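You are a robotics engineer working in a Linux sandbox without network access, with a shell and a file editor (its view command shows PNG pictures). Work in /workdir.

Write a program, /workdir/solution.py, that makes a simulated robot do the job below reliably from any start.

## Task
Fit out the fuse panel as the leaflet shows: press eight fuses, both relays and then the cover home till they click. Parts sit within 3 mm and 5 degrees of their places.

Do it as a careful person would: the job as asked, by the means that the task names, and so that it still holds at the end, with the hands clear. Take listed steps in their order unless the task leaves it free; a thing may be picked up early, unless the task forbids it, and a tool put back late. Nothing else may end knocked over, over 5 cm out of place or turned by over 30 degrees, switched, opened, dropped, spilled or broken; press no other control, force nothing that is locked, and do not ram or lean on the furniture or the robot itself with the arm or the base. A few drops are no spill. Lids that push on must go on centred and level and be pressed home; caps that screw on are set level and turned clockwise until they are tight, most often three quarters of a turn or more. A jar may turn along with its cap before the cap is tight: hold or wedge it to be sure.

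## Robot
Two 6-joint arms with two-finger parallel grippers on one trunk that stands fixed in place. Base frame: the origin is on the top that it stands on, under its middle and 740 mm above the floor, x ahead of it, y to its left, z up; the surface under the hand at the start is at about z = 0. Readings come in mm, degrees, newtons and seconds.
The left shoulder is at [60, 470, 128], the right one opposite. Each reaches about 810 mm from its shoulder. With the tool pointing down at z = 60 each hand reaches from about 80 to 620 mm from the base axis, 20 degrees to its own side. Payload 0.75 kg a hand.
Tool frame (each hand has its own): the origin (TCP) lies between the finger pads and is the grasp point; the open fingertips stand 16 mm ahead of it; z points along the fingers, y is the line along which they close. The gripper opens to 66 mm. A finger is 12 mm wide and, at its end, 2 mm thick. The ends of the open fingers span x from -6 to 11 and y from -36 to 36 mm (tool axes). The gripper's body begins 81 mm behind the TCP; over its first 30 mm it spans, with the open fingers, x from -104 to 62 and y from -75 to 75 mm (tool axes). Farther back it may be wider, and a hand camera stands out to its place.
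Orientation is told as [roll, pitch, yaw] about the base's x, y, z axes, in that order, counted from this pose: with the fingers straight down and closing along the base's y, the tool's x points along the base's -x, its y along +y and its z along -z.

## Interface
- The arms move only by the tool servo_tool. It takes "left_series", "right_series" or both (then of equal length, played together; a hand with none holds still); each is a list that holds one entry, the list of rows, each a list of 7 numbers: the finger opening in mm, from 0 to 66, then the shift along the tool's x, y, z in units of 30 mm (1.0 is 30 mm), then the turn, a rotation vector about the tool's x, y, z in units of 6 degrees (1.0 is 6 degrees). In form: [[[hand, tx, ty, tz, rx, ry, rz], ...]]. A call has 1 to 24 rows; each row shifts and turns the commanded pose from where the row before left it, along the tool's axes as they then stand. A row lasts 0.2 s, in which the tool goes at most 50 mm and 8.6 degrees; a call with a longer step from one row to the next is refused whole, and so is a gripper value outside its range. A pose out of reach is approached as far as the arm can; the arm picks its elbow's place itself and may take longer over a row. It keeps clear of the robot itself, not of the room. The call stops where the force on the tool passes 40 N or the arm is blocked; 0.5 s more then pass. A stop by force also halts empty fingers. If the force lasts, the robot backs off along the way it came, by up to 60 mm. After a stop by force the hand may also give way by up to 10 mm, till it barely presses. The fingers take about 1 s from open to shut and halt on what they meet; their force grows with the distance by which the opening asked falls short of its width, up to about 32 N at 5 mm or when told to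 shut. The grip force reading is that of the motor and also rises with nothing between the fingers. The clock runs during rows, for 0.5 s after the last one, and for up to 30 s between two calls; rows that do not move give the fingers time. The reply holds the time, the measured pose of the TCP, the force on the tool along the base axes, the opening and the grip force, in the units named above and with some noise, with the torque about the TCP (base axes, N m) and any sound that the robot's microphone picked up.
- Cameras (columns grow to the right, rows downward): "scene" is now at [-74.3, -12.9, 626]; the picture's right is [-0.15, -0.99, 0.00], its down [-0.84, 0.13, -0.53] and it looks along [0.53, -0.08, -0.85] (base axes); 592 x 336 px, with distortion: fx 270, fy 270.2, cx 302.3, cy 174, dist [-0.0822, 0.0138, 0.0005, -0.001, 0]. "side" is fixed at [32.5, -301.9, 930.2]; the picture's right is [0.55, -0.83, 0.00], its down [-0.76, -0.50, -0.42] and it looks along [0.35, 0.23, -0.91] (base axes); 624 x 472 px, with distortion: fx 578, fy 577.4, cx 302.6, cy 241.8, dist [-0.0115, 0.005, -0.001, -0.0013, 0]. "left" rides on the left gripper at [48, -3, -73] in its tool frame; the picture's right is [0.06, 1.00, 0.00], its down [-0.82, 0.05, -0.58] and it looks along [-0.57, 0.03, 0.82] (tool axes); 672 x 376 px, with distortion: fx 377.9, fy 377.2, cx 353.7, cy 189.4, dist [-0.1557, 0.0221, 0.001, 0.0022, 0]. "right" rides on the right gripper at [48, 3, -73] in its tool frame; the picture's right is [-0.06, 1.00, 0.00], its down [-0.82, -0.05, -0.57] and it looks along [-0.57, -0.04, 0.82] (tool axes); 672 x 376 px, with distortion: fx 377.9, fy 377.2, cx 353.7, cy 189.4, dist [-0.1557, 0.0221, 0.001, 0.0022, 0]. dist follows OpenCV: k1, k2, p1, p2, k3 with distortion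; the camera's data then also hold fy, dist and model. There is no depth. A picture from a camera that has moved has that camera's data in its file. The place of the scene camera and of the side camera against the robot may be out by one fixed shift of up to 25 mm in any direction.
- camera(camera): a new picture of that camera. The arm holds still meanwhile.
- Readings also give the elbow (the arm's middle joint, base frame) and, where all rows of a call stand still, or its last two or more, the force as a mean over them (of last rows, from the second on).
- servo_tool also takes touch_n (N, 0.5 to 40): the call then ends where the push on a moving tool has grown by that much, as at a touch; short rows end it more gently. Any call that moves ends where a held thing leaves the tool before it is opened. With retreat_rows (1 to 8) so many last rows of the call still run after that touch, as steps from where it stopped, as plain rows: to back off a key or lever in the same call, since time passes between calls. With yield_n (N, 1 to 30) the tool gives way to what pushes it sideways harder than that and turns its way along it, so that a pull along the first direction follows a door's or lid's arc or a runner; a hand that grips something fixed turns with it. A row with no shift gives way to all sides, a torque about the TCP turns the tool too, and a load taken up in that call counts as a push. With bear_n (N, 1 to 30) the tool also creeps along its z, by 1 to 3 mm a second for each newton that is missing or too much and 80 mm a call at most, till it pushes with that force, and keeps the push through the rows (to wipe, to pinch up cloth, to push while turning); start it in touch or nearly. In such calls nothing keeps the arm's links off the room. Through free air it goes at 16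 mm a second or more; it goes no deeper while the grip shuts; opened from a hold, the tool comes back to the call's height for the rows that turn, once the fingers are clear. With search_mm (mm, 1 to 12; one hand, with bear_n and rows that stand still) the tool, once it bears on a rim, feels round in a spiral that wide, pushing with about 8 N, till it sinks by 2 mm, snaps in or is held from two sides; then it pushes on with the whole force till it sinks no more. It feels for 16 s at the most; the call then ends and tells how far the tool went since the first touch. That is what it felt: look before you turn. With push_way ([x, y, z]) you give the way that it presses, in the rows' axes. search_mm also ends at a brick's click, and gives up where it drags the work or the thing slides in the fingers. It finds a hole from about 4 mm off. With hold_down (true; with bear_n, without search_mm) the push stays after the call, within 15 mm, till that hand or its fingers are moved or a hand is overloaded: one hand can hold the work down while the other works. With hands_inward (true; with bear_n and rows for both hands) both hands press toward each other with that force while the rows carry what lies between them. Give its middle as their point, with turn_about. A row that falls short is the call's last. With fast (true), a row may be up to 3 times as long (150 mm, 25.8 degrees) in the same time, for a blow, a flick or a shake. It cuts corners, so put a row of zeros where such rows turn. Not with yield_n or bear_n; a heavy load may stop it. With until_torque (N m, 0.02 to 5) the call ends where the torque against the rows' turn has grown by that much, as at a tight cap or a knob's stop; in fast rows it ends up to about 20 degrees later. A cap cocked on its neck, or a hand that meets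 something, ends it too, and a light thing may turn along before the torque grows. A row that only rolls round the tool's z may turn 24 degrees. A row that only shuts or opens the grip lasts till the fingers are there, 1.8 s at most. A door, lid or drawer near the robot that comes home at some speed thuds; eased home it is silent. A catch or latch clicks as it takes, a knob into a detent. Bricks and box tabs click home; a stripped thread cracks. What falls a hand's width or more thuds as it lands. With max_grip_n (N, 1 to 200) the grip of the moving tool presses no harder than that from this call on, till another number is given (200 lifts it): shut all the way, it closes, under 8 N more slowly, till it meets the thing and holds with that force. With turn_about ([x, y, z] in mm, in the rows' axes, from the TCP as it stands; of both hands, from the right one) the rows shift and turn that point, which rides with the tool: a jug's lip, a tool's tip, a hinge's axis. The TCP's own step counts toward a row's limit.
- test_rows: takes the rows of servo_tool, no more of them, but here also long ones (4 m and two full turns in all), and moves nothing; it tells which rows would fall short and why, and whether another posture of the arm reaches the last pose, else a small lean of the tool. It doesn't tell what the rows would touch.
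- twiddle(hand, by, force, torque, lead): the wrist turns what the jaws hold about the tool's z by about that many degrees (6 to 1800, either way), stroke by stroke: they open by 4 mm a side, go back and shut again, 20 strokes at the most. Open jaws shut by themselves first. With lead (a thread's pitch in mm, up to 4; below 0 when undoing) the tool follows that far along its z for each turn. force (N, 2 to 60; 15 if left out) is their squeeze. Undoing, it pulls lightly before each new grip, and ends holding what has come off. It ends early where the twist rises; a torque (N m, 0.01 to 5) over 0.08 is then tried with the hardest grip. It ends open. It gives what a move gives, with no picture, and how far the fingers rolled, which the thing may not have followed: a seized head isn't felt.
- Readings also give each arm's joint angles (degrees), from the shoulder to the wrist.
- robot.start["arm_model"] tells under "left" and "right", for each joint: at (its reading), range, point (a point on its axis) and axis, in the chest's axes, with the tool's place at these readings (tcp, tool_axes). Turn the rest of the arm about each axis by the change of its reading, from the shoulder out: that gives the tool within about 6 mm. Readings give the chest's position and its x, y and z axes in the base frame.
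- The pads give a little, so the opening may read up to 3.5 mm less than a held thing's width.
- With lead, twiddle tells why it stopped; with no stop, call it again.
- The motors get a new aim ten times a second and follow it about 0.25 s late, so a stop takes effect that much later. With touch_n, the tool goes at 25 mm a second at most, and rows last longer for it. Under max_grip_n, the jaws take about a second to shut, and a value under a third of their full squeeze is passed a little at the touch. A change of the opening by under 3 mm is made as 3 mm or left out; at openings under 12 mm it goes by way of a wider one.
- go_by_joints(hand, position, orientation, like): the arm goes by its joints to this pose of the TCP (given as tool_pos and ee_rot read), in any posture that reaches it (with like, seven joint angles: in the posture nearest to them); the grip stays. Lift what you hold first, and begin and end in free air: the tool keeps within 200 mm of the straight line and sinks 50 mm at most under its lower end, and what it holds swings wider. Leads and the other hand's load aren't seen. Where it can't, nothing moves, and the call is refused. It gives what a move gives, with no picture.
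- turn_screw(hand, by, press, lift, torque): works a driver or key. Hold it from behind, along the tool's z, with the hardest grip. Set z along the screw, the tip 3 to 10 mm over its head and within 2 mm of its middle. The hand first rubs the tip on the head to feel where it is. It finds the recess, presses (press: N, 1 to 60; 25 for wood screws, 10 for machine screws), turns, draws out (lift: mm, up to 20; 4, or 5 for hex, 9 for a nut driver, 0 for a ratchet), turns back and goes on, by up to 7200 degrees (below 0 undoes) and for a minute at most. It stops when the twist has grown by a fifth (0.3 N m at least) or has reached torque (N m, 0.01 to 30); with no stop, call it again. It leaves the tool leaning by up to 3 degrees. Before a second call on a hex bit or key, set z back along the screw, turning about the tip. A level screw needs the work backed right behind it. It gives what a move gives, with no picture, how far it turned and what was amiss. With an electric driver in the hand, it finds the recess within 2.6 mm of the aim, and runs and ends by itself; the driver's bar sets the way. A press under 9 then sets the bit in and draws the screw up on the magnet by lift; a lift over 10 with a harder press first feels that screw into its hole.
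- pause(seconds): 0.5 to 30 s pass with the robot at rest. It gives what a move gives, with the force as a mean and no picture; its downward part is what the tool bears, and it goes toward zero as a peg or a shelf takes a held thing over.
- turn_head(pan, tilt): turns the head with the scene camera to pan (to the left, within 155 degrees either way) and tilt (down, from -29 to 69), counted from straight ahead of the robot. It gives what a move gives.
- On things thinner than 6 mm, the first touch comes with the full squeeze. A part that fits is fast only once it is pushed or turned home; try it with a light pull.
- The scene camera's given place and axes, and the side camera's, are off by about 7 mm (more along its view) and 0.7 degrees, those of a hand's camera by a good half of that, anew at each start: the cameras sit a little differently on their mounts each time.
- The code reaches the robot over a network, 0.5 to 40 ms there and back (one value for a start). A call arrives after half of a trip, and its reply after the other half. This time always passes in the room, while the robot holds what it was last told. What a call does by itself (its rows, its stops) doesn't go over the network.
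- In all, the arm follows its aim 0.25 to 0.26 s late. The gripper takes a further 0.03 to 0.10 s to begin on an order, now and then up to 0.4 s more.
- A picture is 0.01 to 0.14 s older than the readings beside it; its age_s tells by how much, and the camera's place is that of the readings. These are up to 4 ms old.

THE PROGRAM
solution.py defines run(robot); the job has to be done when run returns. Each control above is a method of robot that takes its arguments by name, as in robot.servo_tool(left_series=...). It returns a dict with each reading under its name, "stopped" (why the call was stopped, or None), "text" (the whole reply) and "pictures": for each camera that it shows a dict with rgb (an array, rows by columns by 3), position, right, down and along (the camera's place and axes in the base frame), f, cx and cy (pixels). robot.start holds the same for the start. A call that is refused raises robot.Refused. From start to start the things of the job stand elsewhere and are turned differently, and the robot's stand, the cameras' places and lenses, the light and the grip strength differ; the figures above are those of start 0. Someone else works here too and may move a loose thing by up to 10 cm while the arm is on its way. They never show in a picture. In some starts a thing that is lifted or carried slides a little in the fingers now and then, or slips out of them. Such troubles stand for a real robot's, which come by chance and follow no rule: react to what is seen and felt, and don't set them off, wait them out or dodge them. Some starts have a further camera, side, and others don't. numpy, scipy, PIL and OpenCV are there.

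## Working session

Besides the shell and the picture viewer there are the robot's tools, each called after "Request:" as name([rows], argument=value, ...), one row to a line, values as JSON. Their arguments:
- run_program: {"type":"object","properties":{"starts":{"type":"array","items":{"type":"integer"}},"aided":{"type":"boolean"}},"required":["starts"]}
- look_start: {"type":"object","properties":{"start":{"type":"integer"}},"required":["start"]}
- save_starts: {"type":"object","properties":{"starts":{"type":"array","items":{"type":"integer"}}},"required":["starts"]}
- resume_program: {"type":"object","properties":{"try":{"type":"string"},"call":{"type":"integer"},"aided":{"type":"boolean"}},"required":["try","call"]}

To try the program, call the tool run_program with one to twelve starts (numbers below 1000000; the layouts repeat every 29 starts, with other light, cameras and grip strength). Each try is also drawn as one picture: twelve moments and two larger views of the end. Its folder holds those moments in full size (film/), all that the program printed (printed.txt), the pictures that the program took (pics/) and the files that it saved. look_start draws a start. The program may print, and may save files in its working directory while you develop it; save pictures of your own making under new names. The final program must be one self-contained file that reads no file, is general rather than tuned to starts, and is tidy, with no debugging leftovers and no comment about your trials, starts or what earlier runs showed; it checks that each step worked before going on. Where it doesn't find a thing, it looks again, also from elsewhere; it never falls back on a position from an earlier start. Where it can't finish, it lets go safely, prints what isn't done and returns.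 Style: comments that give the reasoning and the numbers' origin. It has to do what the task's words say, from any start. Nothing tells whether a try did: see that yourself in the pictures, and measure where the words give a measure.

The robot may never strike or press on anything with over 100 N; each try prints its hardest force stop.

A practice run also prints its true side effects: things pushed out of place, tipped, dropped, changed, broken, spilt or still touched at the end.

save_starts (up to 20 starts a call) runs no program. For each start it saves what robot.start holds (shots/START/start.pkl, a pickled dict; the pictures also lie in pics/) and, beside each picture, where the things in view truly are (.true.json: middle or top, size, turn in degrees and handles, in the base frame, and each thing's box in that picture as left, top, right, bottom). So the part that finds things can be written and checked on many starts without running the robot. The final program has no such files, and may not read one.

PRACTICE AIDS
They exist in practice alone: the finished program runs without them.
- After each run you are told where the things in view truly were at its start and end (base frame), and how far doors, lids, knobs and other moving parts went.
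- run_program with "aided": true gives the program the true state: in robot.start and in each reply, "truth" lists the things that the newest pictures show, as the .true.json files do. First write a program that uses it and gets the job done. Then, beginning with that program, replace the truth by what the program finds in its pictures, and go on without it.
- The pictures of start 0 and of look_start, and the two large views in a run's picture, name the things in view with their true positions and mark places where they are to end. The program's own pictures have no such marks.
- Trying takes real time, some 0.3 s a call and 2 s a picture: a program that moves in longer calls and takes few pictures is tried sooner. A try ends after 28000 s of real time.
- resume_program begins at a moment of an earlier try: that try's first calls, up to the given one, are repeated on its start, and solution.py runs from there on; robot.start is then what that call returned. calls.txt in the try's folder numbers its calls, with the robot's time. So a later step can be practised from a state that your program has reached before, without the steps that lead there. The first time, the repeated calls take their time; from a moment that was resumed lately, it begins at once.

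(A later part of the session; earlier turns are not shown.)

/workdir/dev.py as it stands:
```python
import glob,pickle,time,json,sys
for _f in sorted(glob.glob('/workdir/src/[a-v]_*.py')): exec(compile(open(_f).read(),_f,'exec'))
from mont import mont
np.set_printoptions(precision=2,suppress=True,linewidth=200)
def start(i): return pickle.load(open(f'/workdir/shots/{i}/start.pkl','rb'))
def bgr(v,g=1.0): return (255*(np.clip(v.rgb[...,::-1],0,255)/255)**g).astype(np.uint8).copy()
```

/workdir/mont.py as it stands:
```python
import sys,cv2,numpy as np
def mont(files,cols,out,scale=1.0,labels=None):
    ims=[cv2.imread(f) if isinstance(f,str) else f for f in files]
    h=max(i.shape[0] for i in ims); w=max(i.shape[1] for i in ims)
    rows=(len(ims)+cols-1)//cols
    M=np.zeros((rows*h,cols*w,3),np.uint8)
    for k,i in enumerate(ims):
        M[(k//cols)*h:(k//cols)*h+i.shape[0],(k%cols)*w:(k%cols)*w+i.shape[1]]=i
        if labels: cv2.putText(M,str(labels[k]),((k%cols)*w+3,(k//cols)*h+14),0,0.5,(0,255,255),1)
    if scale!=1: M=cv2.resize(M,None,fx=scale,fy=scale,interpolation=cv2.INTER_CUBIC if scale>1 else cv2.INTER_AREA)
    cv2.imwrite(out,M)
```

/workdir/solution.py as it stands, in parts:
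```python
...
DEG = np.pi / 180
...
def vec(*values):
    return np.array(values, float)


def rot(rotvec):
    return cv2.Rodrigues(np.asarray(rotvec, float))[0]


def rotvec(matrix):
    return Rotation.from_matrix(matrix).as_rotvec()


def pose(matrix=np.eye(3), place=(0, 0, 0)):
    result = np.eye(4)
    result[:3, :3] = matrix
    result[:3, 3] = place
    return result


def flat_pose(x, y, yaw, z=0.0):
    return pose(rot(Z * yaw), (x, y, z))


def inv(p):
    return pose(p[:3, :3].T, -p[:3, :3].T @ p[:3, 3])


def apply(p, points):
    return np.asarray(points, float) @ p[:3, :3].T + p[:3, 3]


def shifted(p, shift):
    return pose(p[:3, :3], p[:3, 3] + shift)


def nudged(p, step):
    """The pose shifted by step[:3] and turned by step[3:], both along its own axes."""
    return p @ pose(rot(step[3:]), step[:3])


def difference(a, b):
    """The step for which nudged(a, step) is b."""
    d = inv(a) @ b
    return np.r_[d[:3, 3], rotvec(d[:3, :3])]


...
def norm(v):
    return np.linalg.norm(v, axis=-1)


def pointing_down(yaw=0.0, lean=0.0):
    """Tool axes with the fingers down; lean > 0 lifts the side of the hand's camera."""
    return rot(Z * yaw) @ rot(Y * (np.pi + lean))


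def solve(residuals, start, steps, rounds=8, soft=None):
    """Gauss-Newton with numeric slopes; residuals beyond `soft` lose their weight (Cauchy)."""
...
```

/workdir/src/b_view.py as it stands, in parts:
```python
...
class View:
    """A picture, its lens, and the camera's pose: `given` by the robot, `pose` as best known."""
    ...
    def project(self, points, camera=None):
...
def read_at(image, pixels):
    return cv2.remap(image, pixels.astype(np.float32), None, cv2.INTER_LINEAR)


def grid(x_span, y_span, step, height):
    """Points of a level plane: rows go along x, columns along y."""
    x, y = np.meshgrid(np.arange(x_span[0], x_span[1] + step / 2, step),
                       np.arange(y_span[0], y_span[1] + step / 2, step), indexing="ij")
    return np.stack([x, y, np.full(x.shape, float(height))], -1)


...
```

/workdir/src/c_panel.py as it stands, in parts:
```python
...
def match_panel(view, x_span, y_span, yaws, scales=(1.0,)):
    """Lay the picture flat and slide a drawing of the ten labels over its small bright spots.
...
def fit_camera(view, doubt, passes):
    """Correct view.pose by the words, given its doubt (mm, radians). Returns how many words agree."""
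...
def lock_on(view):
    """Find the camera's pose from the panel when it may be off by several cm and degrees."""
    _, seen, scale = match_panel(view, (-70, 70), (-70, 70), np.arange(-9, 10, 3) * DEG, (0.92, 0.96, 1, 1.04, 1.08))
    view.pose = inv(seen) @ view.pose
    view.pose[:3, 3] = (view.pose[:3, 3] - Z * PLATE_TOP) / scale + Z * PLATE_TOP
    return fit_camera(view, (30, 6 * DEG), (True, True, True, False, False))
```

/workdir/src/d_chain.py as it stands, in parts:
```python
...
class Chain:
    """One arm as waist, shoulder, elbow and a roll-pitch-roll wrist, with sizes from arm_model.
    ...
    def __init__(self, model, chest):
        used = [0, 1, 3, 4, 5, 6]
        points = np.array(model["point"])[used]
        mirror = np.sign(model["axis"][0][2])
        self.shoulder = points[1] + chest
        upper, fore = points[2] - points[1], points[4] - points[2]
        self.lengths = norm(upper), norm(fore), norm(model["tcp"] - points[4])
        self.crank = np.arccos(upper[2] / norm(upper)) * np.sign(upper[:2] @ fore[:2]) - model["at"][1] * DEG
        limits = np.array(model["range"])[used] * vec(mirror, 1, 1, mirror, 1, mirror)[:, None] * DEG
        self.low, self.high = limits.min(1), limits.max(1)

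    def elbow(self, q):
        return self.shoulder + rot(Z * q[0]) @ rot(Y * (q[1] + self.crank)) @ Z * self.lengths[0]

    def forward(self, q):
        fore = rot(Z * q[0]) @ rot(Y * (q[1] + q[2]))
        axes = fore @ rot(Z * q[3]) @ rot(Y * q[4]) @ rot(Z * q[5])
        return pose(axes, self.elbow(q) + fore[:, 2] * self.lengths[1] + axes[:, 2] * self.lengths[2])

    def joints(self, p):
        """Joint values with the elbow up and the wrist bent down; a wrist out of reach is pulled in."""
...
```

```bash
cd /workdir && python - <<'E'
s=open('src/d_chain.py').read()
s=s.replace('''        self.low, self.high = limits.min(1), limits.max(1)
''','''        self.low, self.high = limits.min(1), limits.max(1)
        # Turned more than 77 degrees inward the waist meets the robot's body (test_rows says so).
        self.low[0], self.high[0] = sorted(vec(-60, 76) * mirror * DEG)
''')
open('src/d_chain.py','w').write(s)
E
cat > src/e_arm.py <<'E'


class Setback(Exception):
    """A step did not work out; the caller makes the arm safe, looks again and tries anew."""


OPEN = 66.0
TIP_HALF = 5.0  # a finger ends in a straight edge 10 mm long, along the hand's x

# Outline of a finger, measured in the other hand's pictures: depth behind the tip, x from and to,
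# and y of the inner and outer face beyond half the opening.
FINGER = np.array([(0, -5, 5, 0, 1.5), (25, -15, 13, 1.5, 13), (45, -23, 22, 3, 22), (65, -31, 34, 5, 24),
                   (85, -33, 34, 6, 24)])

# Joint stiffness in N mm per radian, from the force readings against the joints' lag.
STIFFNESS = vec(400, 150, 250, 100, 200, 50) * 1e3


class Arm:
    """An arm with its camera. Its `hand` pose lies in the panel's frame, midway between the tips.

    The readings are off by some mm and degrees, so the hand is reckoned through a model that is
    fitted to views of the panel: base pose, an offset for each joint, and the camera's mount. The
    tips are then measured in the camera's own picture, which ties them to all that it sees.
    """

    def __init__(self, robot, side, panel):
        self.robot, self.side = robot, side
        self.chain = Chain(robot.start["arm_model"][side], robot.start["chest position"])
        self.read(robot.start)
        self.given_mount = inv(self.chain.forward(self.q)) @ View(robot.start["pictures"][side]).given
        self.first_base = inv(panel)
        self.model = np.zeros(18)
        self.base, self.offsets, self.mount = self.unpack(self.model)
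        self.tips = inv(self.given_mount) @ pose(place=16 * Z)  # the hand's pose as the camera sees it
        self.tips_doubt = 10.0
        self.trim = np.eye(4)  # what the last close look at the panel adds to the model
        self.sightings, self.brightest = [], 0
        self.aim, self.gap_aim, self.clicks = self.q, OPEN, 0
        self.resume()

    # ---- model

    def unpack(self, model):
        return nudged(np.eye(4), model[:6]) @ self.first_base, model[6:12], nudged(self.given_mount, model[12:])

    def camera_at(self, q):
        return self.trim @ self.base @ self.chain.forward(q + self.offsets) @ self.mount

    def hand_at(self, q):
        return self.camera_at(q) @ self.tips

    def joints_for(self, hand):
        return self.chain.joints(inv(self.trim @ self.base) @ hand @ inv(self.mount @ self.tips)) - self.offsets

    @property
    def hand(self):
        return self.hand_at(self.q)

    def learn(self, view):
        """Fit the model anew, with one more view whose pose is known from the panel."""
        self.sightings.append((self.joints_in(view), view.pose @ self.tips))
        # Doubts: the first guess of the panel on a level table, the joints' zeros, the mount.
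        doubt = np.r_[30, 30, 2, vec(0.2, 0.2, 4, 2, 2, 2, 2, 2, 2) * DEG, 6, 6, 6, vec(0.6, 0.6, 0.6) * DEG]
        scatter = np.repeat((0.5, 0.3 * DEG), 3)

        def residuals(model):
            base, offsets, mount = self.unpack(model)
            misses = [difference(seen, base @ self.chain.forward(q + offsets) @ mount @ self.tips) / scatter
                      for q, seen in self.sightings]
            return np.r_[np.ravel(misses), model / doubt]

        self.model = solve(residuals, self.model, doubt / 100, 4)
        self.base, self.offsets, self.mount = self.unpack(self.model)

    # ---- seeing

    def joints_in(self, view):
        return self.chain.joints(view.given @ inv(self.given_mount))

    def look(self):
        view = View(self.robot.camera(camera=self.side)["pictures"][self.side])
        self.q = self.joints_in(view)
        view.pose = self.camera_at(self.q)
        for way in (-1, 1):
            outline = np.array([[(x, way * (self.gap / 2 + y), -row[0]) for x in row[1:3] for y in row[3:]]
                                for row in FINGER])
            for piece in zip(outline, outline[1:]):
                pixels = view.project(apply(self.tips, np.vstack(piece)), np.eye(4))
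                cv2.fillConvexPoly(view.clear, cv2.convexHull(pixels.round().astype(np.int32)), 0)
        margin = 2 * int(4 * self.tips_doubt) + 1  # a mm at the tips is four pixels
        view.clear = cv2.erode(view.clear, np.ones((margin, margin)))
        if self.gap > OPEN - 0.5:
            self.brightest = np.maximum(self.brightest, view.rgb.mean(2))
        return view

    def find_tips(self, view):
        """Measure the open fingers' tips: they are what stayed dark in all pictures so far."""
        corners = []
        for way in (-1, 1):
            expected = view.project(apply(self.tips, (TIP_HALF, way * OPEN / 2, 0)), np.eye(4))
            window = expected + grid((-70, 70), (-70, 70), 0.25, 0)[..., :2]
            patch = cv2.GaussianBlur(read_at(self.brightest, window), (0, 0), 1.5)
            dark, light = np.percentile(patch, (8, 70))
            labels, _ = ndimage.label(patch < (dark + light) / 2)
            finger = window[labels == np.bincount(labels[labels > 0], minlength=2).argmax()]
            if light < 1.5 * dark or not len(finger):
                return False
            corners.append(finger[np.argmax(finger @ vec(-way, -1))] + vec(-way, -1) * 0.4)  # blur rounds it off
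        rays = view.rays(corners)
        depths, miss = np.linalg.lstsq(np.c_[-rays[0], rays[1]], OPEN * self.tips[:3, 1], rcond=None)[:2]
        found = pose(self.tips[:3, :3], depths @ rays / 2 - TIP_HALF * self.tips[:3, 0])
        if miss[0] > 1.5 ** 2 or norm(difference(self.tips, found)) > 20:
            return False
        self.sightings = [(q, seen @ inv(self.tips) @ found) for q, seen in self.sightings]
        self.tips, self.tips_doubt = found, 1.0
        return True

    # ---- moving

    def read(self, reply):
        axes = Rotation.from_euler("xyz", reply[self.side + "_ee_rot"], degrees=True).as_matrix()
        self.q = self.chain.joints(pose(axes @ pointing_down(), reply[self.side + "_tool_pos"]))
        self.gap = reply[self.side + "_finger_gap"]
        self.force = np.array(reply[self.side + "_force"])
        self.reply = reply

    def resume(self):
        """Rows count from the robot's own aim, which a stop changes: set it to where the arm is."""
        tool = self.chain.forward(self.q)
        angles = Rotation.from_matrix(tool[:3, :3] @ pointing_down().T).as_euler("xyz", degrees=True)
        self.aim = self.q
        self.read(self.robot.go_by_joints(hand=self.side, position=tool[:3, 3].tolist(), orientation=angles.tolist(),
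                                          like=self.reply[self.side + "_joint angles"]))

    def play(self, path, gap=None):
        """Go through a list of joint values, in as many rows as the servo's limits ask for."""
        self.gap_aim = self.gap_aim if gap is None else float(np.clip(gap, 0, OPEN))
        rows = []
        for goal in path:
            count = 1
            while True:
                poses = [self.chain.forward(q) for q in np.linspace(self.aim, goal, count + 1)]
                steps = np.array([difference(a, b) for a, b in zip(poses, poses[1:])])
                excess = max(norm(steps[:, :3]).max() / 40, norm(steps[:, 3:]).max() / (8.4 * DEG))
                if excess <= 1:
                    break
                count = max(count + 1, int(count * excess))
            rows += [[self.gap_aim, *(step[:3] / 30).tolist(), *(step[3:] / (6 * DEG)).tolist()] for step in steps]
            self.aim = goal
        for first in range(0, len(rows), 24):
            self.read(self.robot.servo_tool(**{self.side + "_series": [rows[first:first + 24]]}))
            self.clicks += "click" in self.reply["text"]
            if self.reply["stopped"] or "out of reach" in self.reply["text"]:
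                self.aim = self.q
                raise Setback(self.reply["stopped"] or "the arm fell short")

    def rest(self, rows=1, gap=None):
        self.play([self.aim] * rows, gap)

    def line(self, start, goal, pace=15.0):
        """Joint values along a straight way between two hand poses, `pace` mm a row."""
        step = difference(start, goal)
        count = int(np.ceil(max(norm(step[:3]) / pace, norm(step[3:]) / (4 * DEG), 1)))
        return [self.joints_for(nudged(start, step * k / count)) for k in range(1, count + 1)]

    def shift(self, by, pace=15.0, gap=None):
        aimed = self.hand_at(self.aim)
        self.play(self.line(aimed, shifted(aimed, by), pace), gap)

    def steer(self, goal, drop=0.0):
        """Add to the aim what the hand is still off, sideways and in its turn, and sink by `drop`.

        The height gets no such feedback: the shoulder sticks over 15 mm when it changes direction,
        so all fine moves come from above and only ever go down.
        """
        hand, aimed = self.hand, self.hand_at(self.aim)
        miss = (goal[:3, 3] - hand[:3, 3]) * vec(1, 1, 0)
        turn = rotvec(goal[:3, :3] @ hand[:3, :3].T)
        turn *= np.clip(1 - 0.3 * DEG / (norm(turn) + 1e-9), 0, 0.7)  # the servo is deaf to 0.3 degrees
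        self.play(self.line(aimed, pose(rot(turn) @ aimed[:3, :3], aimed[:3, 3] + miss - drop * Z), 8))

    def sink(self, goal, slack=0.5):
        """Come down onto a pose; false if something holds the hand up before."""
        stuck = 0.0
        for _ in range(20):
            height = self.hand[2, 3] - goal[2, 3]
            if height < 1 and (norm(self.hand[:2, 3] - goal[:2, 3]) < slack or height < -1):
                return True
            drop = 0.0 if height < 1 else min(max(height - 4, 0.6 * height), 25)
            self.steer(goal, drop)
            moved = height - (self.hand[2, 3] - goal[2, 3])
            stuck = stuck + drop if moved < 0.2 * drop else 0.0
            if stuck > 8:
                return False
        return True

    def yielding(self, force, point):
        """How far to aim the joints ahead so that their springs push with `force` at `point`."""
        local = apply(inv(self.hand), point)
        slopes = [(apply(self.hand_at(self.q + d), local) - point) / 1e-4 for d in np.eye(6) * 1e-4]
        return np.array(slopes) @ force / STIFFNESS
E
cat > src/x_exp.py <<'E'

import pickle
LOG=[]
TRUTH={2:dict(y=-60,fuse=(182,-114,172),relay=(480,-109,-129),stage=(190,-120,110)),
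       1:None}
def run(robot):
    try: run_(robot)
    finally: pickle.dump(LOG,open('log.pkl','wb'))
def run_(robot):
    np.set_printoptions(precision=2,suppress=True,linewidth=200)
    s,panel,_=match_panel(View(robot.start['pictures']['scene']),(150,550),(-350,350),np.arange(-30,31,3)*DEG)
    L,R=Arm(robot,'left',panel),Arm(robot,'right',panel)
    _read=R.read
    def rd(r):
        _read(r); LOG.append(dict(kind='mv',tag=TAG[0],q=R.q,aim=R.aim,hand=R.hand,aimed=R.hand_at(R.aim),F=R.force,gap=R.gap,t=r['time_s'],text=r['text'],grip=r['right_grip_force']))
    TAG=['']; R.read=rd
    def pic(tag,keep=True):
        v=R.look(); LOG.append(dict(kind='pic',tag=tag,view=v.__dict__,q=R.q,hand=R.hand,tips=R.tips,gap=R.gap)); return v
    L.play([L.chain.joints(pose(pointing_down(),(330,400,260)))])
    def watch(arm,target,yaw,lean,dist):
        h=pose(pointing_down(yaw,lean)); c=h@inv(arm.tips); ray=c[:3,2]
        return pose(h[:3,:3],target-ray*dist-c[:3,3])
    for k,(yaw,lean,dist,tg) in enumerate([(90,15,270,(0,-10)),(90,35,200,(0,-20)),(45,10,220,(0,0)),(0,10,230,(0,0)),(130,35,210,(0,0)),(180,40,220,(0,0)),(180,50,200,(0,-50)),(90,-15,300,(0,0)),(-20,25,230,(0,-30))]):
        q=R.joints_for(watch(R,vec(*tg,40),yaw*DEG,lean*DEG,dist))
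        if R.chain.margin(q)<2*DEG: print(k,'unreachable',q/DEG); continue
        R.play([q,q]); v=pic('cal'); p0=v.pose
        n=lock_on(v) if len(R.sightings)<3 else fit_camera(v,(10,3*DEG),(True,True,False,False))
        d=difference(p0@R.tips,v.pose@R.tips); print(k,n,d[:3],d[3:]/DEG)
        LOG[-1]['n']=n
        if n>=8: R.learn(v)
    for y in (-100,-200,-300):
        q=R.joints_for(pose(pointing_down(60*DEG),(-170,y+60,120))); R.play([q,q]); v=pic('table')
    t0=R.tips; print('tips',R.find_tips(v),difference(t0,R.tips),'model',R.model[:3],R.model[3:12]/DEG,R.model[12:15],R.model[15:]/DEG,'panel',inv(R.base)[:3,3])
    T=TRUTH[2]; toW=inv(flat_pose(355,T['y'],0))
    def arrive(goal,gap=None):
        R.trim=np.eye(4)
        top=shifted(goal,Z*max(40,110-goal[2,3])); q=R.joints_for(top); assert R.chain.margin(q)>0,q/DEG
        R.play([q]+R.line(top,shifted(goal,Z*9),15),gap); R.sink(goal)
    def touch(goal):
        R.sink(shifted(goal,Z*2.5)); R.steer(goal,4); R.shift(-4*Z); print(TAG[0],'touch',R.hand[:3,3]-goal[:3,3],R.force)
    x,y,a=T['fuse']; part=toW@flat_pose(x,y,(a+90)*DEG,2.55)@pose(place=(-9.3,0,0))
    def above(part,flip,ahead=6): return part@pose(pointing_down(flip*np.pi),(ahead,0,-2.55))
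    flip=max((0,1),key=lambda f:R.chain.margin(R.joints_for(above(part,f))))
    g=above(part,flip); TAG[0]='pick'
    arrive(shifted(g,Z*60),40); pic('above60'); R.sink(shifted(g,Z*20)); pic('above20'); touch(g); pic('touch')
    R.rest(1,0); print('gap',R.gap,R.reply['right_grip_force']); pic('shut'); R.shift(Z*110); pic('lifted'); print('gap',R.gap)
    x,y,h=T['stage']; part=toW@flat_pose(x,y,h*DEG,2.55); g=above(part,flip); TAG[0]='put'
    print(R.joints_for(g)/DEG)
    arrive(shifted(g,Z*20)); touch(g); R.rest(1,30); pic('put'); R.shift(Z*40); pic('put40'); R.shift(Z*70); pic('put110')
    al=45*DEG; G=pose(pointing_down(0,-al),vec(3,0,-2.55)+TIP_HALF*vec(np.cos(al),0,np.sin(al)))
    g=part@G; TAG[0]='take'; print(R.joints_for(g)/DEG)
    arrive(shifted(g,Z*22),34); pic('t22'); R.sink(shifted(g,Z*9)); pic('t9'); touch(g); pic('t0')
    R.rest(1,0); print('gap',R.gap,R.reply['right_grip_force']); pic('tshut'); R.shift(Z*110); pic('tlift')
    seat=pose(np.array([(0,0,-1),(0,-1,0),(-1,0,0)]).T,(FAR,72,50)); g=seat@G; TAG[0]='ins'
    arrive(shifted(g,Z*22))
    for h in (22,12):
        R.sink(shifted(g,Z*h)); v=pic('h%d'%h); p0=v.pose; n=fit_camera(v,(1.5,0.4*DEG),(False,False)); R.trim=v.pose@inv(p0)@R.trim
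        d=difference(p0@R.tips,v.pose@R.tips); print('fix',n,d[:3],d[3:]/DEG)
    R.sink(shifted(g,Z*10),0.3); pic('h10')
    for k in range(8):
        R.steer(g,2); print(R.hand[:3,3]-g[:3,3],R.force,R.clicks)
        if k in (3,7): pic('d%d'%k)
    TAG[0]='press'; q0=R.aim; dq=R.yielding(-Z,seat[:3,3])
    for f in (4,8,12,16,20,24,28):
        R.play([q0+dq*f]); d=difference(g,R.hand); print(f,R.hand[:3,3]-g[:3,3],g[:3,:3]@d[3:]/DEG,R.force,R.gap,R.clicks)
        if R.clicks: print(R.reply['text'][-200:]); break
    pic('pressed'); R.play([q0]); R.rest(1,30); pic('released'); R.shift(Z*40); pic('up40'); R.shift(Z*40,gap=66); pic('up80')
E
cat > build.sh <<'E'
#!/bin/bash
cd /workdir; cat src/[a-v]_*.py ${1:+src/$1} > solution.py; python -m py_compile solution.py
E
chmod +x build.sh; ./build.sh x_exp.py
```

```text
(no output)
```

Request:
run_program(starts=[2])

```text
start 2: the program crashed; ended at 111 s after 117 calls; force stops 1, the hardest at 40 N; side effects: pn fuse6 is still touched; picture: runs/008_start2/film.png
truly, at the start (base frame, mm): red blade fuse middle [453.0, -386.0, 3.0], turned -159.0 degrees; blue blade fuse middle [179.0, -230.0, 3.0], turned 2.0 degrees; orange blade fuse middle [481.0, -15.0, 3.0], turned -98.0 degrees; green blade fuse middle [505.0, -215.0, 3.0], turned -141.0 degrees; brown blade fuse middle [406.0, -385.0, 3.0], turned 39.0 degrees; yellow blade fuse middle [235.0, -49.0, 3.0], turned -126.0 degrees; red blade fuse middle [182.0, -114.0, 3.0], turned 172.0 degrees; blue blade fuse middle [490.0, -165.0, 3.0], turned -169.0 degrees; relay middle [480.0, -109.0, 8.0], turned -129.0 degrees; relay middle [124.0, -68.0, 8.0], turned 63.0 degrees; clear panel cover middle [277.0, 150.0, 28.0],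 turned -1.0 degrees; purple blade fuse middle [335.0, -239.0, 18.0], turned -90.0 degrees; white blade fuse middle [263.0, -281.0, 18.0], turned -90.0 degrees; fuse holder middle [355.0, -260.0, 9.0], turned -90.0 degrees; brass crank nut middle [410.0, 290.0, 16.0], turned -90.0 degrees; leaflet middle [629.0, -60.0, 133.0], turned -90.0 degrees
truly, at the end (base frame, mm): red blade fuse middle [453.0, -386.0, 3.0], turned -159.0 degrees; blue blade fuse middle [179.0, -230.0, 3.0], turned 2.0 degrees; orange blade fuse middle [481.0, -15.0, 3.0], turned -98.0 degrees; green blade fuse middle [505.0, -215.0, 3.0], turned -141.0 degrees; brown blade fuse middle [406.0, -385.0, 3.0], turned 39.0 degrees; yellow blade fuse middle [235.0, -49.0, 3.0], turned -126.0 degrees; red blade fuse middle [387.0, 10.0, 46.0], turned 90.0 degrees; blue blade fuse middle [490.0, -165.0, 3.0], turned -169.0 degrees; relay middle [480.0, -109.0, 8.0], turned -129.0 degrees; relay middle [124.0, -68.0, 8.0], turned 63.0 degrees; clear panel cover middle [277.0, 150.0, 28.0], turned -1.0 degrees; mill paddle middle [325.0, 325.0, 62.0], turned -90.0 degrees; bearing sleeve middle [410.0, 360.0, 32.0], turned -90.0 degrees; purple blade fuse middle [335.0, -239.0, 18.0], turned -90.0 degrees; food mill bowl middle [377.0, 565.0, 66.0], turned -90.0 degrees; leaflet middle [629.0, -60.0, 133.0], turned -90.0 degrees
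0 20 [-18.79  -1.01  -0.6 ] [1.64 1.57 1.19]
1 unreachable [ 58.9   59.05  13.11 -22.56 135.76 -45.01]
2 13 [-3.35 -1.67 -0.86] [ 0.12  0.16 -0.26]
3 10 [ 0.49  0.81 -0.71] [0.3  0.21 0.22]
4 13 [ 0.47 -1.01 -0.63] [-0.19  0.21 -0.07]
5 8 [-0.23 -0.15  0.4 ] [0.03 0.07 0.1 ]
6 5 [ 0.66 -0.52  1.73] [-0.12  0.28 -0.17]
7 20 [-0.73 -1.61  2.15] [-0.93  0.05 -0.17]
8 9 [-1.53 -0.48 -0.89] [-0.02  0.28  0.13]
tips True [ 7.69 -3.71 -4.85  0.    0.    0.  ] model [ 0.88 19.61 -1.29] [ 0.26  0.06 -0.11  0.35  0.31  0.05 -2.16  0.44  0.69] [3.06 2.92 2.96] [ 0.05 -0.22 -0.11] panel [355.16 -65.61   1.38]
pick touch [-0.49 -0.45  0.48] [ -3.9 -10.4  23.3]
gap 17.9 30.1
gap 17.9
[ 69.97  15.84 112.28   2.26  51.41 -40.58]
put touch [ 0.67 -0.2   0.36] [-2.8 -6.9 20.9]
[  49.67   10.84  136.4    84.1    37.81 -131.6 ]
take touch [0.93 0.33 0.65] [-2.  -8.7 15.4]
gap 17.9 30.3
fix 2 [ 0.59 -0.89 -0.32] [ 0.79  0.08 -0.91]
fix 2 [ 0.05 -0.07 -0.28] [-0.24 -0.04  0.29]
[-0.56 -0.76  8.49] [-1.2 -6.8  1. ] 0
[-0.47 -0.17  8.8 ] [-3.6 -9.6  0.6] 0
[-0.27 -0.28  6.3 ] [-3.3 -9.3  2.2] 0
[-0.09  0.45  4.99] [-3.5 -8.4  1.1] 0
[0.08 1.75 2.49] [-3.8 -9.2  1.2] 0
[0.15 2.93 2.91] [1.  1.8 2.1] 0
[-0.15  2.54  1.38] [ 2.8 10.3  4.4] 0
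[-0.27  1.94  1.18] [1.7 5.8 4.3] 0
4 [-0.45  1.1   1.16] [-0.1  -0.5   0.62] [-0.9 -0.6  9.1] 17.9 0
8 [-0.45  1.1   1.03] [-0.4  -0.4   0.83] [-2.6 -6.1 15.9] 17.9 0
12 [-0.45  1.08  0.93] [-0.39 -0.4   0.73] [-3.2 -5.  21.3] 17.9 0
16 [-0.25  1.39  0.56] [-0.39 -0.5   0.73] [-2.8 -3.4 25.8] 17.9 0
20 [-0.25  1.4   0.39] [-0.53 -0.6   0.79] [-4.  -7.5 32.6] 17.9 0
24 [-0.25  1.44  0.31] [-0.6  -0.7   0.92] [-1.9 -2.9 38.3] 17.9 0
Traceback (most recent call last):
  File "solution.py", line 503, in run
    try: run_(robot)
         ~~~~^^^^^^^
  File "solution.py", line 561, in run_
    R.play([q0+dq*f]); d=difference(g,R.hand); print(f,R.hand[:3,3]-g[:3,3],g[:3,:3]@d[3:]/DEG,R.force,R.gap,R.clicks)
    ~~~~~~^^^^^^^^^^^
  File "solution.py", line 450, in play
    raise Setback(self.reply["stopped"] or "the arm fell short")
<run_path>.Setback: stopped in row 1 (right hand): the force on the tool passed its limit at 40 N (the readings are from after the stop); the commanded pose is now the measured one
```

```bash
cd /workdir && cat >> dev.py <<'E'
def load(run):
    log=pickle.load(open(glob.glob(f'/workdir/runs/{run}*/log.pkl')[0],'rb'))
    for l in log:
        if 'view' in l:
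            v=View.__new__(View); v.__dict__.update(l['view']); v.rgb=v.rgb.astype(np.float32); v.clear=v.clear.astype(np.float32); l['v']=v
    return log
def crop(v,x,y,w,h,s,g=0.7):
    return cv2.resize(bgr(v,g)[y:y+h,x:x+w],None,fx=s,fy=s,interpolation=cv2.INTER_CUBIC)
E
cat > t.py <<'E'
from dev import *
log=load('008_start2')
P=[l for l in log if l['kind']=='pic' and l['tag'] not in('cal','table')]
mont([crop(l['v'],230,0,220,260,1.75) for l in P],5,'v/a.png',1,[l['tag'] for l in P])
for l in log:
    if l['kind']=='mv' and l['tag']=='pick': print('%.1f'%l['t'],l['hand'][:3,3],l['hand'][:3,3]-l['aimed'][:3,3],l['F'],l['gap'])
E
python t.py
```

```text
38.5 [-171.24  -52.64   67.83] [ 1.3  -1.91 -1.17] [ 1.2 -0.1  4. ] 40.0
39.2 [-171.51  -50.42   62.33] [ 2.32 -1.59 -1.97] [0.9 0.2 2.9] 40.0
40.0 [-172.42  -50.8    61.23] [ 2.44 -1.66 -1.67] [0.8 2.6 3. ] 40.0
40.7 [-172.64  -50.98   60.23] [ 2.34 -1.91 -1.93] [0.6 1.9 3.9] 40.0
42.0 [-174.78  -50.09   36.65] [ 1.69 -1.53 -0.52] [1.  1.5 3.8] 40.0
43.0 [-174.    -50.27   23.65] [ 0.23 -1.06 -0.86] [-0.8  2.1  3.1] 40.0
43.7 [-173.33  -50.09   21.27] [-0.56 -0.42 -1.05] [1.8 1.2 3.8] 40.0
44.4 [-172.93  -50.61   20.77] [-0.95 -0.3  -0.79] [0.3 0.8 2.9] 40.0
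45.4 [-172.55  -50.06    6.08] [ 0.89 -0.11 -0.73] [0.1 1.7 4.1] 40.0
46.1 [-172.9   -51.05    3.69] [ 0.53 -0.42 -0.97] [0.9 1.7 3.6] 40.0
46.9 [-172.9   -51.25    3.49] [ 0.17 -0.94 -0.46] [0.9 1.6 4.2] 40.0
47.6 [-172.94  -51.44    1.79] [-0.23 -1.65 -2.16] [ 0.3 -1.   3.4] 40.0
48.3 [-173.43  -51.56    1.09] [-1.12 -2.47 -2.86] [-0.6 -0.6  2.6] 40.0
49.0 [-173.38  -51.59    0.58] [-1.96 -3.33  0.63] [-4.5 -9.5 14. ] 40.0
49.8 [-173.03  -51.18    0.48] [-1.61 -2.92  4.53] [ -3.9 -10.4  23.3] 40.3
50.9 [-174.01  -49.6     0.58] [-2.59 -1.34  4.64] [ -5.  -12.9  20.9] 17.9
53.1 [-172.53  -52.01   90.99] [ -1.11  -3.75 -14.96] [ 0.   0.3 -5.3] 17.9
```

View /workdir/v/a.png

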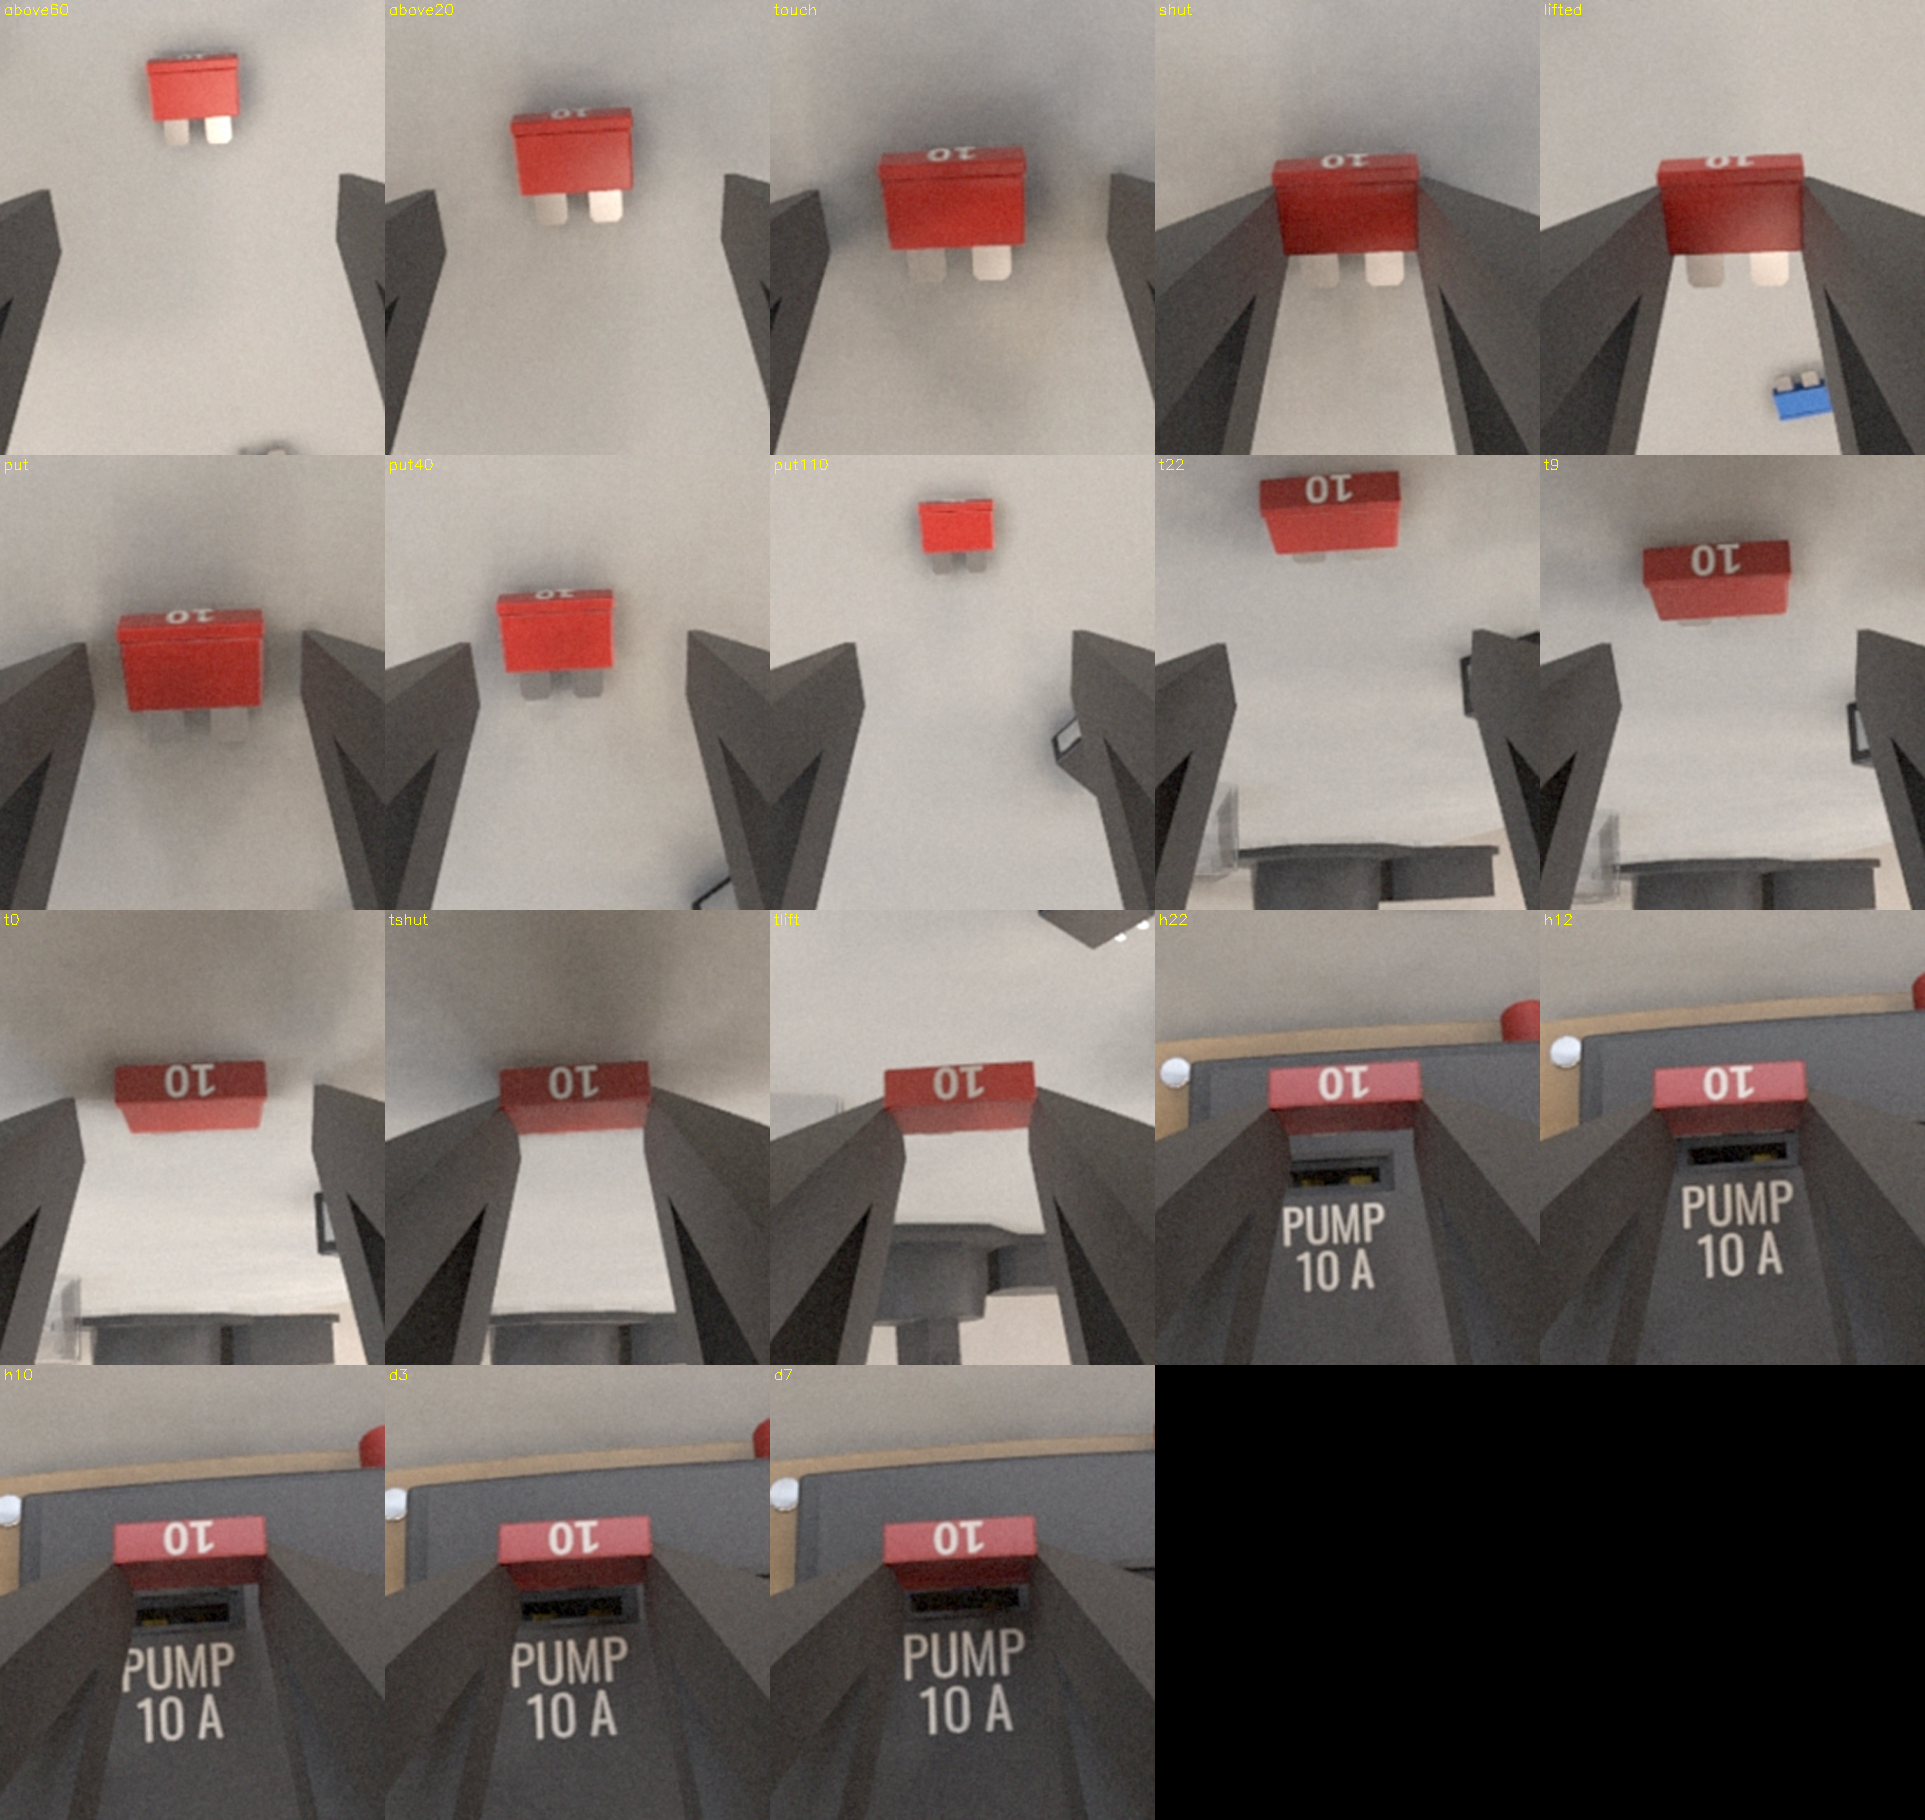

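```bash
cd /workdir && cat >> dev.py <<'E'
import itertools
def draw_box(im,v,P,lo,hi,col,x,y,s,cam=None):
    C=np.array(list(itertools.product(*zip(lo,hi))),float)
    for a,b in itertools.combinations(range(8),2):
        if bin(a^b).count('1')==1:
            uv=(v.project(apply(P,np.linspace(C[a],C[b],8)),cam)-(x,y)+0.5)*s-0.5
            cv2.polylines(im,[(uv*16).astype(np.int32)],False,col,1,cv2.LINE_AA,4)
def draw_pts(im,uv,col,x,y,s,r=2):
    for p in np.reshape(uv,(-1,2)): cv2.circle(im,tuple((((p-(x,y)+0.5)*s-0.5)*16).astype(int).tolist()),int(r*16),col,-1,cv2.LINE_AA,4)
def draw_mask(im,v,x,y,s):
    for c in cv2.findContours((v.clear<0.5).astype(np.uint8),cv2.RETR_LIST,cv2.CHAIN_APPROX_NONE)[0]:
        cv2.polylines(im,[((c[:,0]-(x,y)+0.5)*s).astype(np.int32)],True,(255,0,255),1)
E
cat > t.py <<'E'
from dev import *
log=load('008_start2')
P={l['tag']:l for l in log if l['kind']=='pic'}
al=45*DEG; G=pose(pointing_down(0,-al),vec(3,0,-2.55)+TIP_HALF*vec(np.cos(al),0,np.sin(al)))
ims=[]
for t in ('t0','tshut','h22','h12','h10','d3','d7'):
    l=P[t]; v=l['v']; x,y,s=255,50,2.9; im=crop(v,x,y,170,220,s,0.6)
    draw_mask(im,v,x,y,s)
    part=l['tips']@inv(G)
    draw_box(im,v,part,(0,-9.55,-2.55),(12,9.55,2.55),(0,255,0),x,y,s,np.eye(4))
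    draw_box(im,v,part,(18.5,-7.2,0),(18.5,7.2,0),(0,255,255),x,y,s,np.eye(4))
    if t[0]!='t':
        draw_box(im,v,pose(place=(30,72,40)),(-3.8,-10.9,0),(3.8,10.9,0),(255,255,0),x,y,s)
        draw_pts(im,v.project(np.c_[WORDS[:,:2],np.full(20,40)]),(0,0,255),x,y,s)
    print(t,l['hand'][:3,3])
    ims.append(im)
mont(ims,4,'v/a.png')
E
python t.py
```

```text
t0 [-166.9   -55.32    4.23]
tshut [-162.93  -54.49    4.15]
h22 [30.21 67.06 63.81]
h12 [29.31 71.2  54.21]
h10 [30.48 68.89 52.5 ]
d3 [30.57 69.89 49.45]
d7 [30.24 71.45 45.6 ]
```

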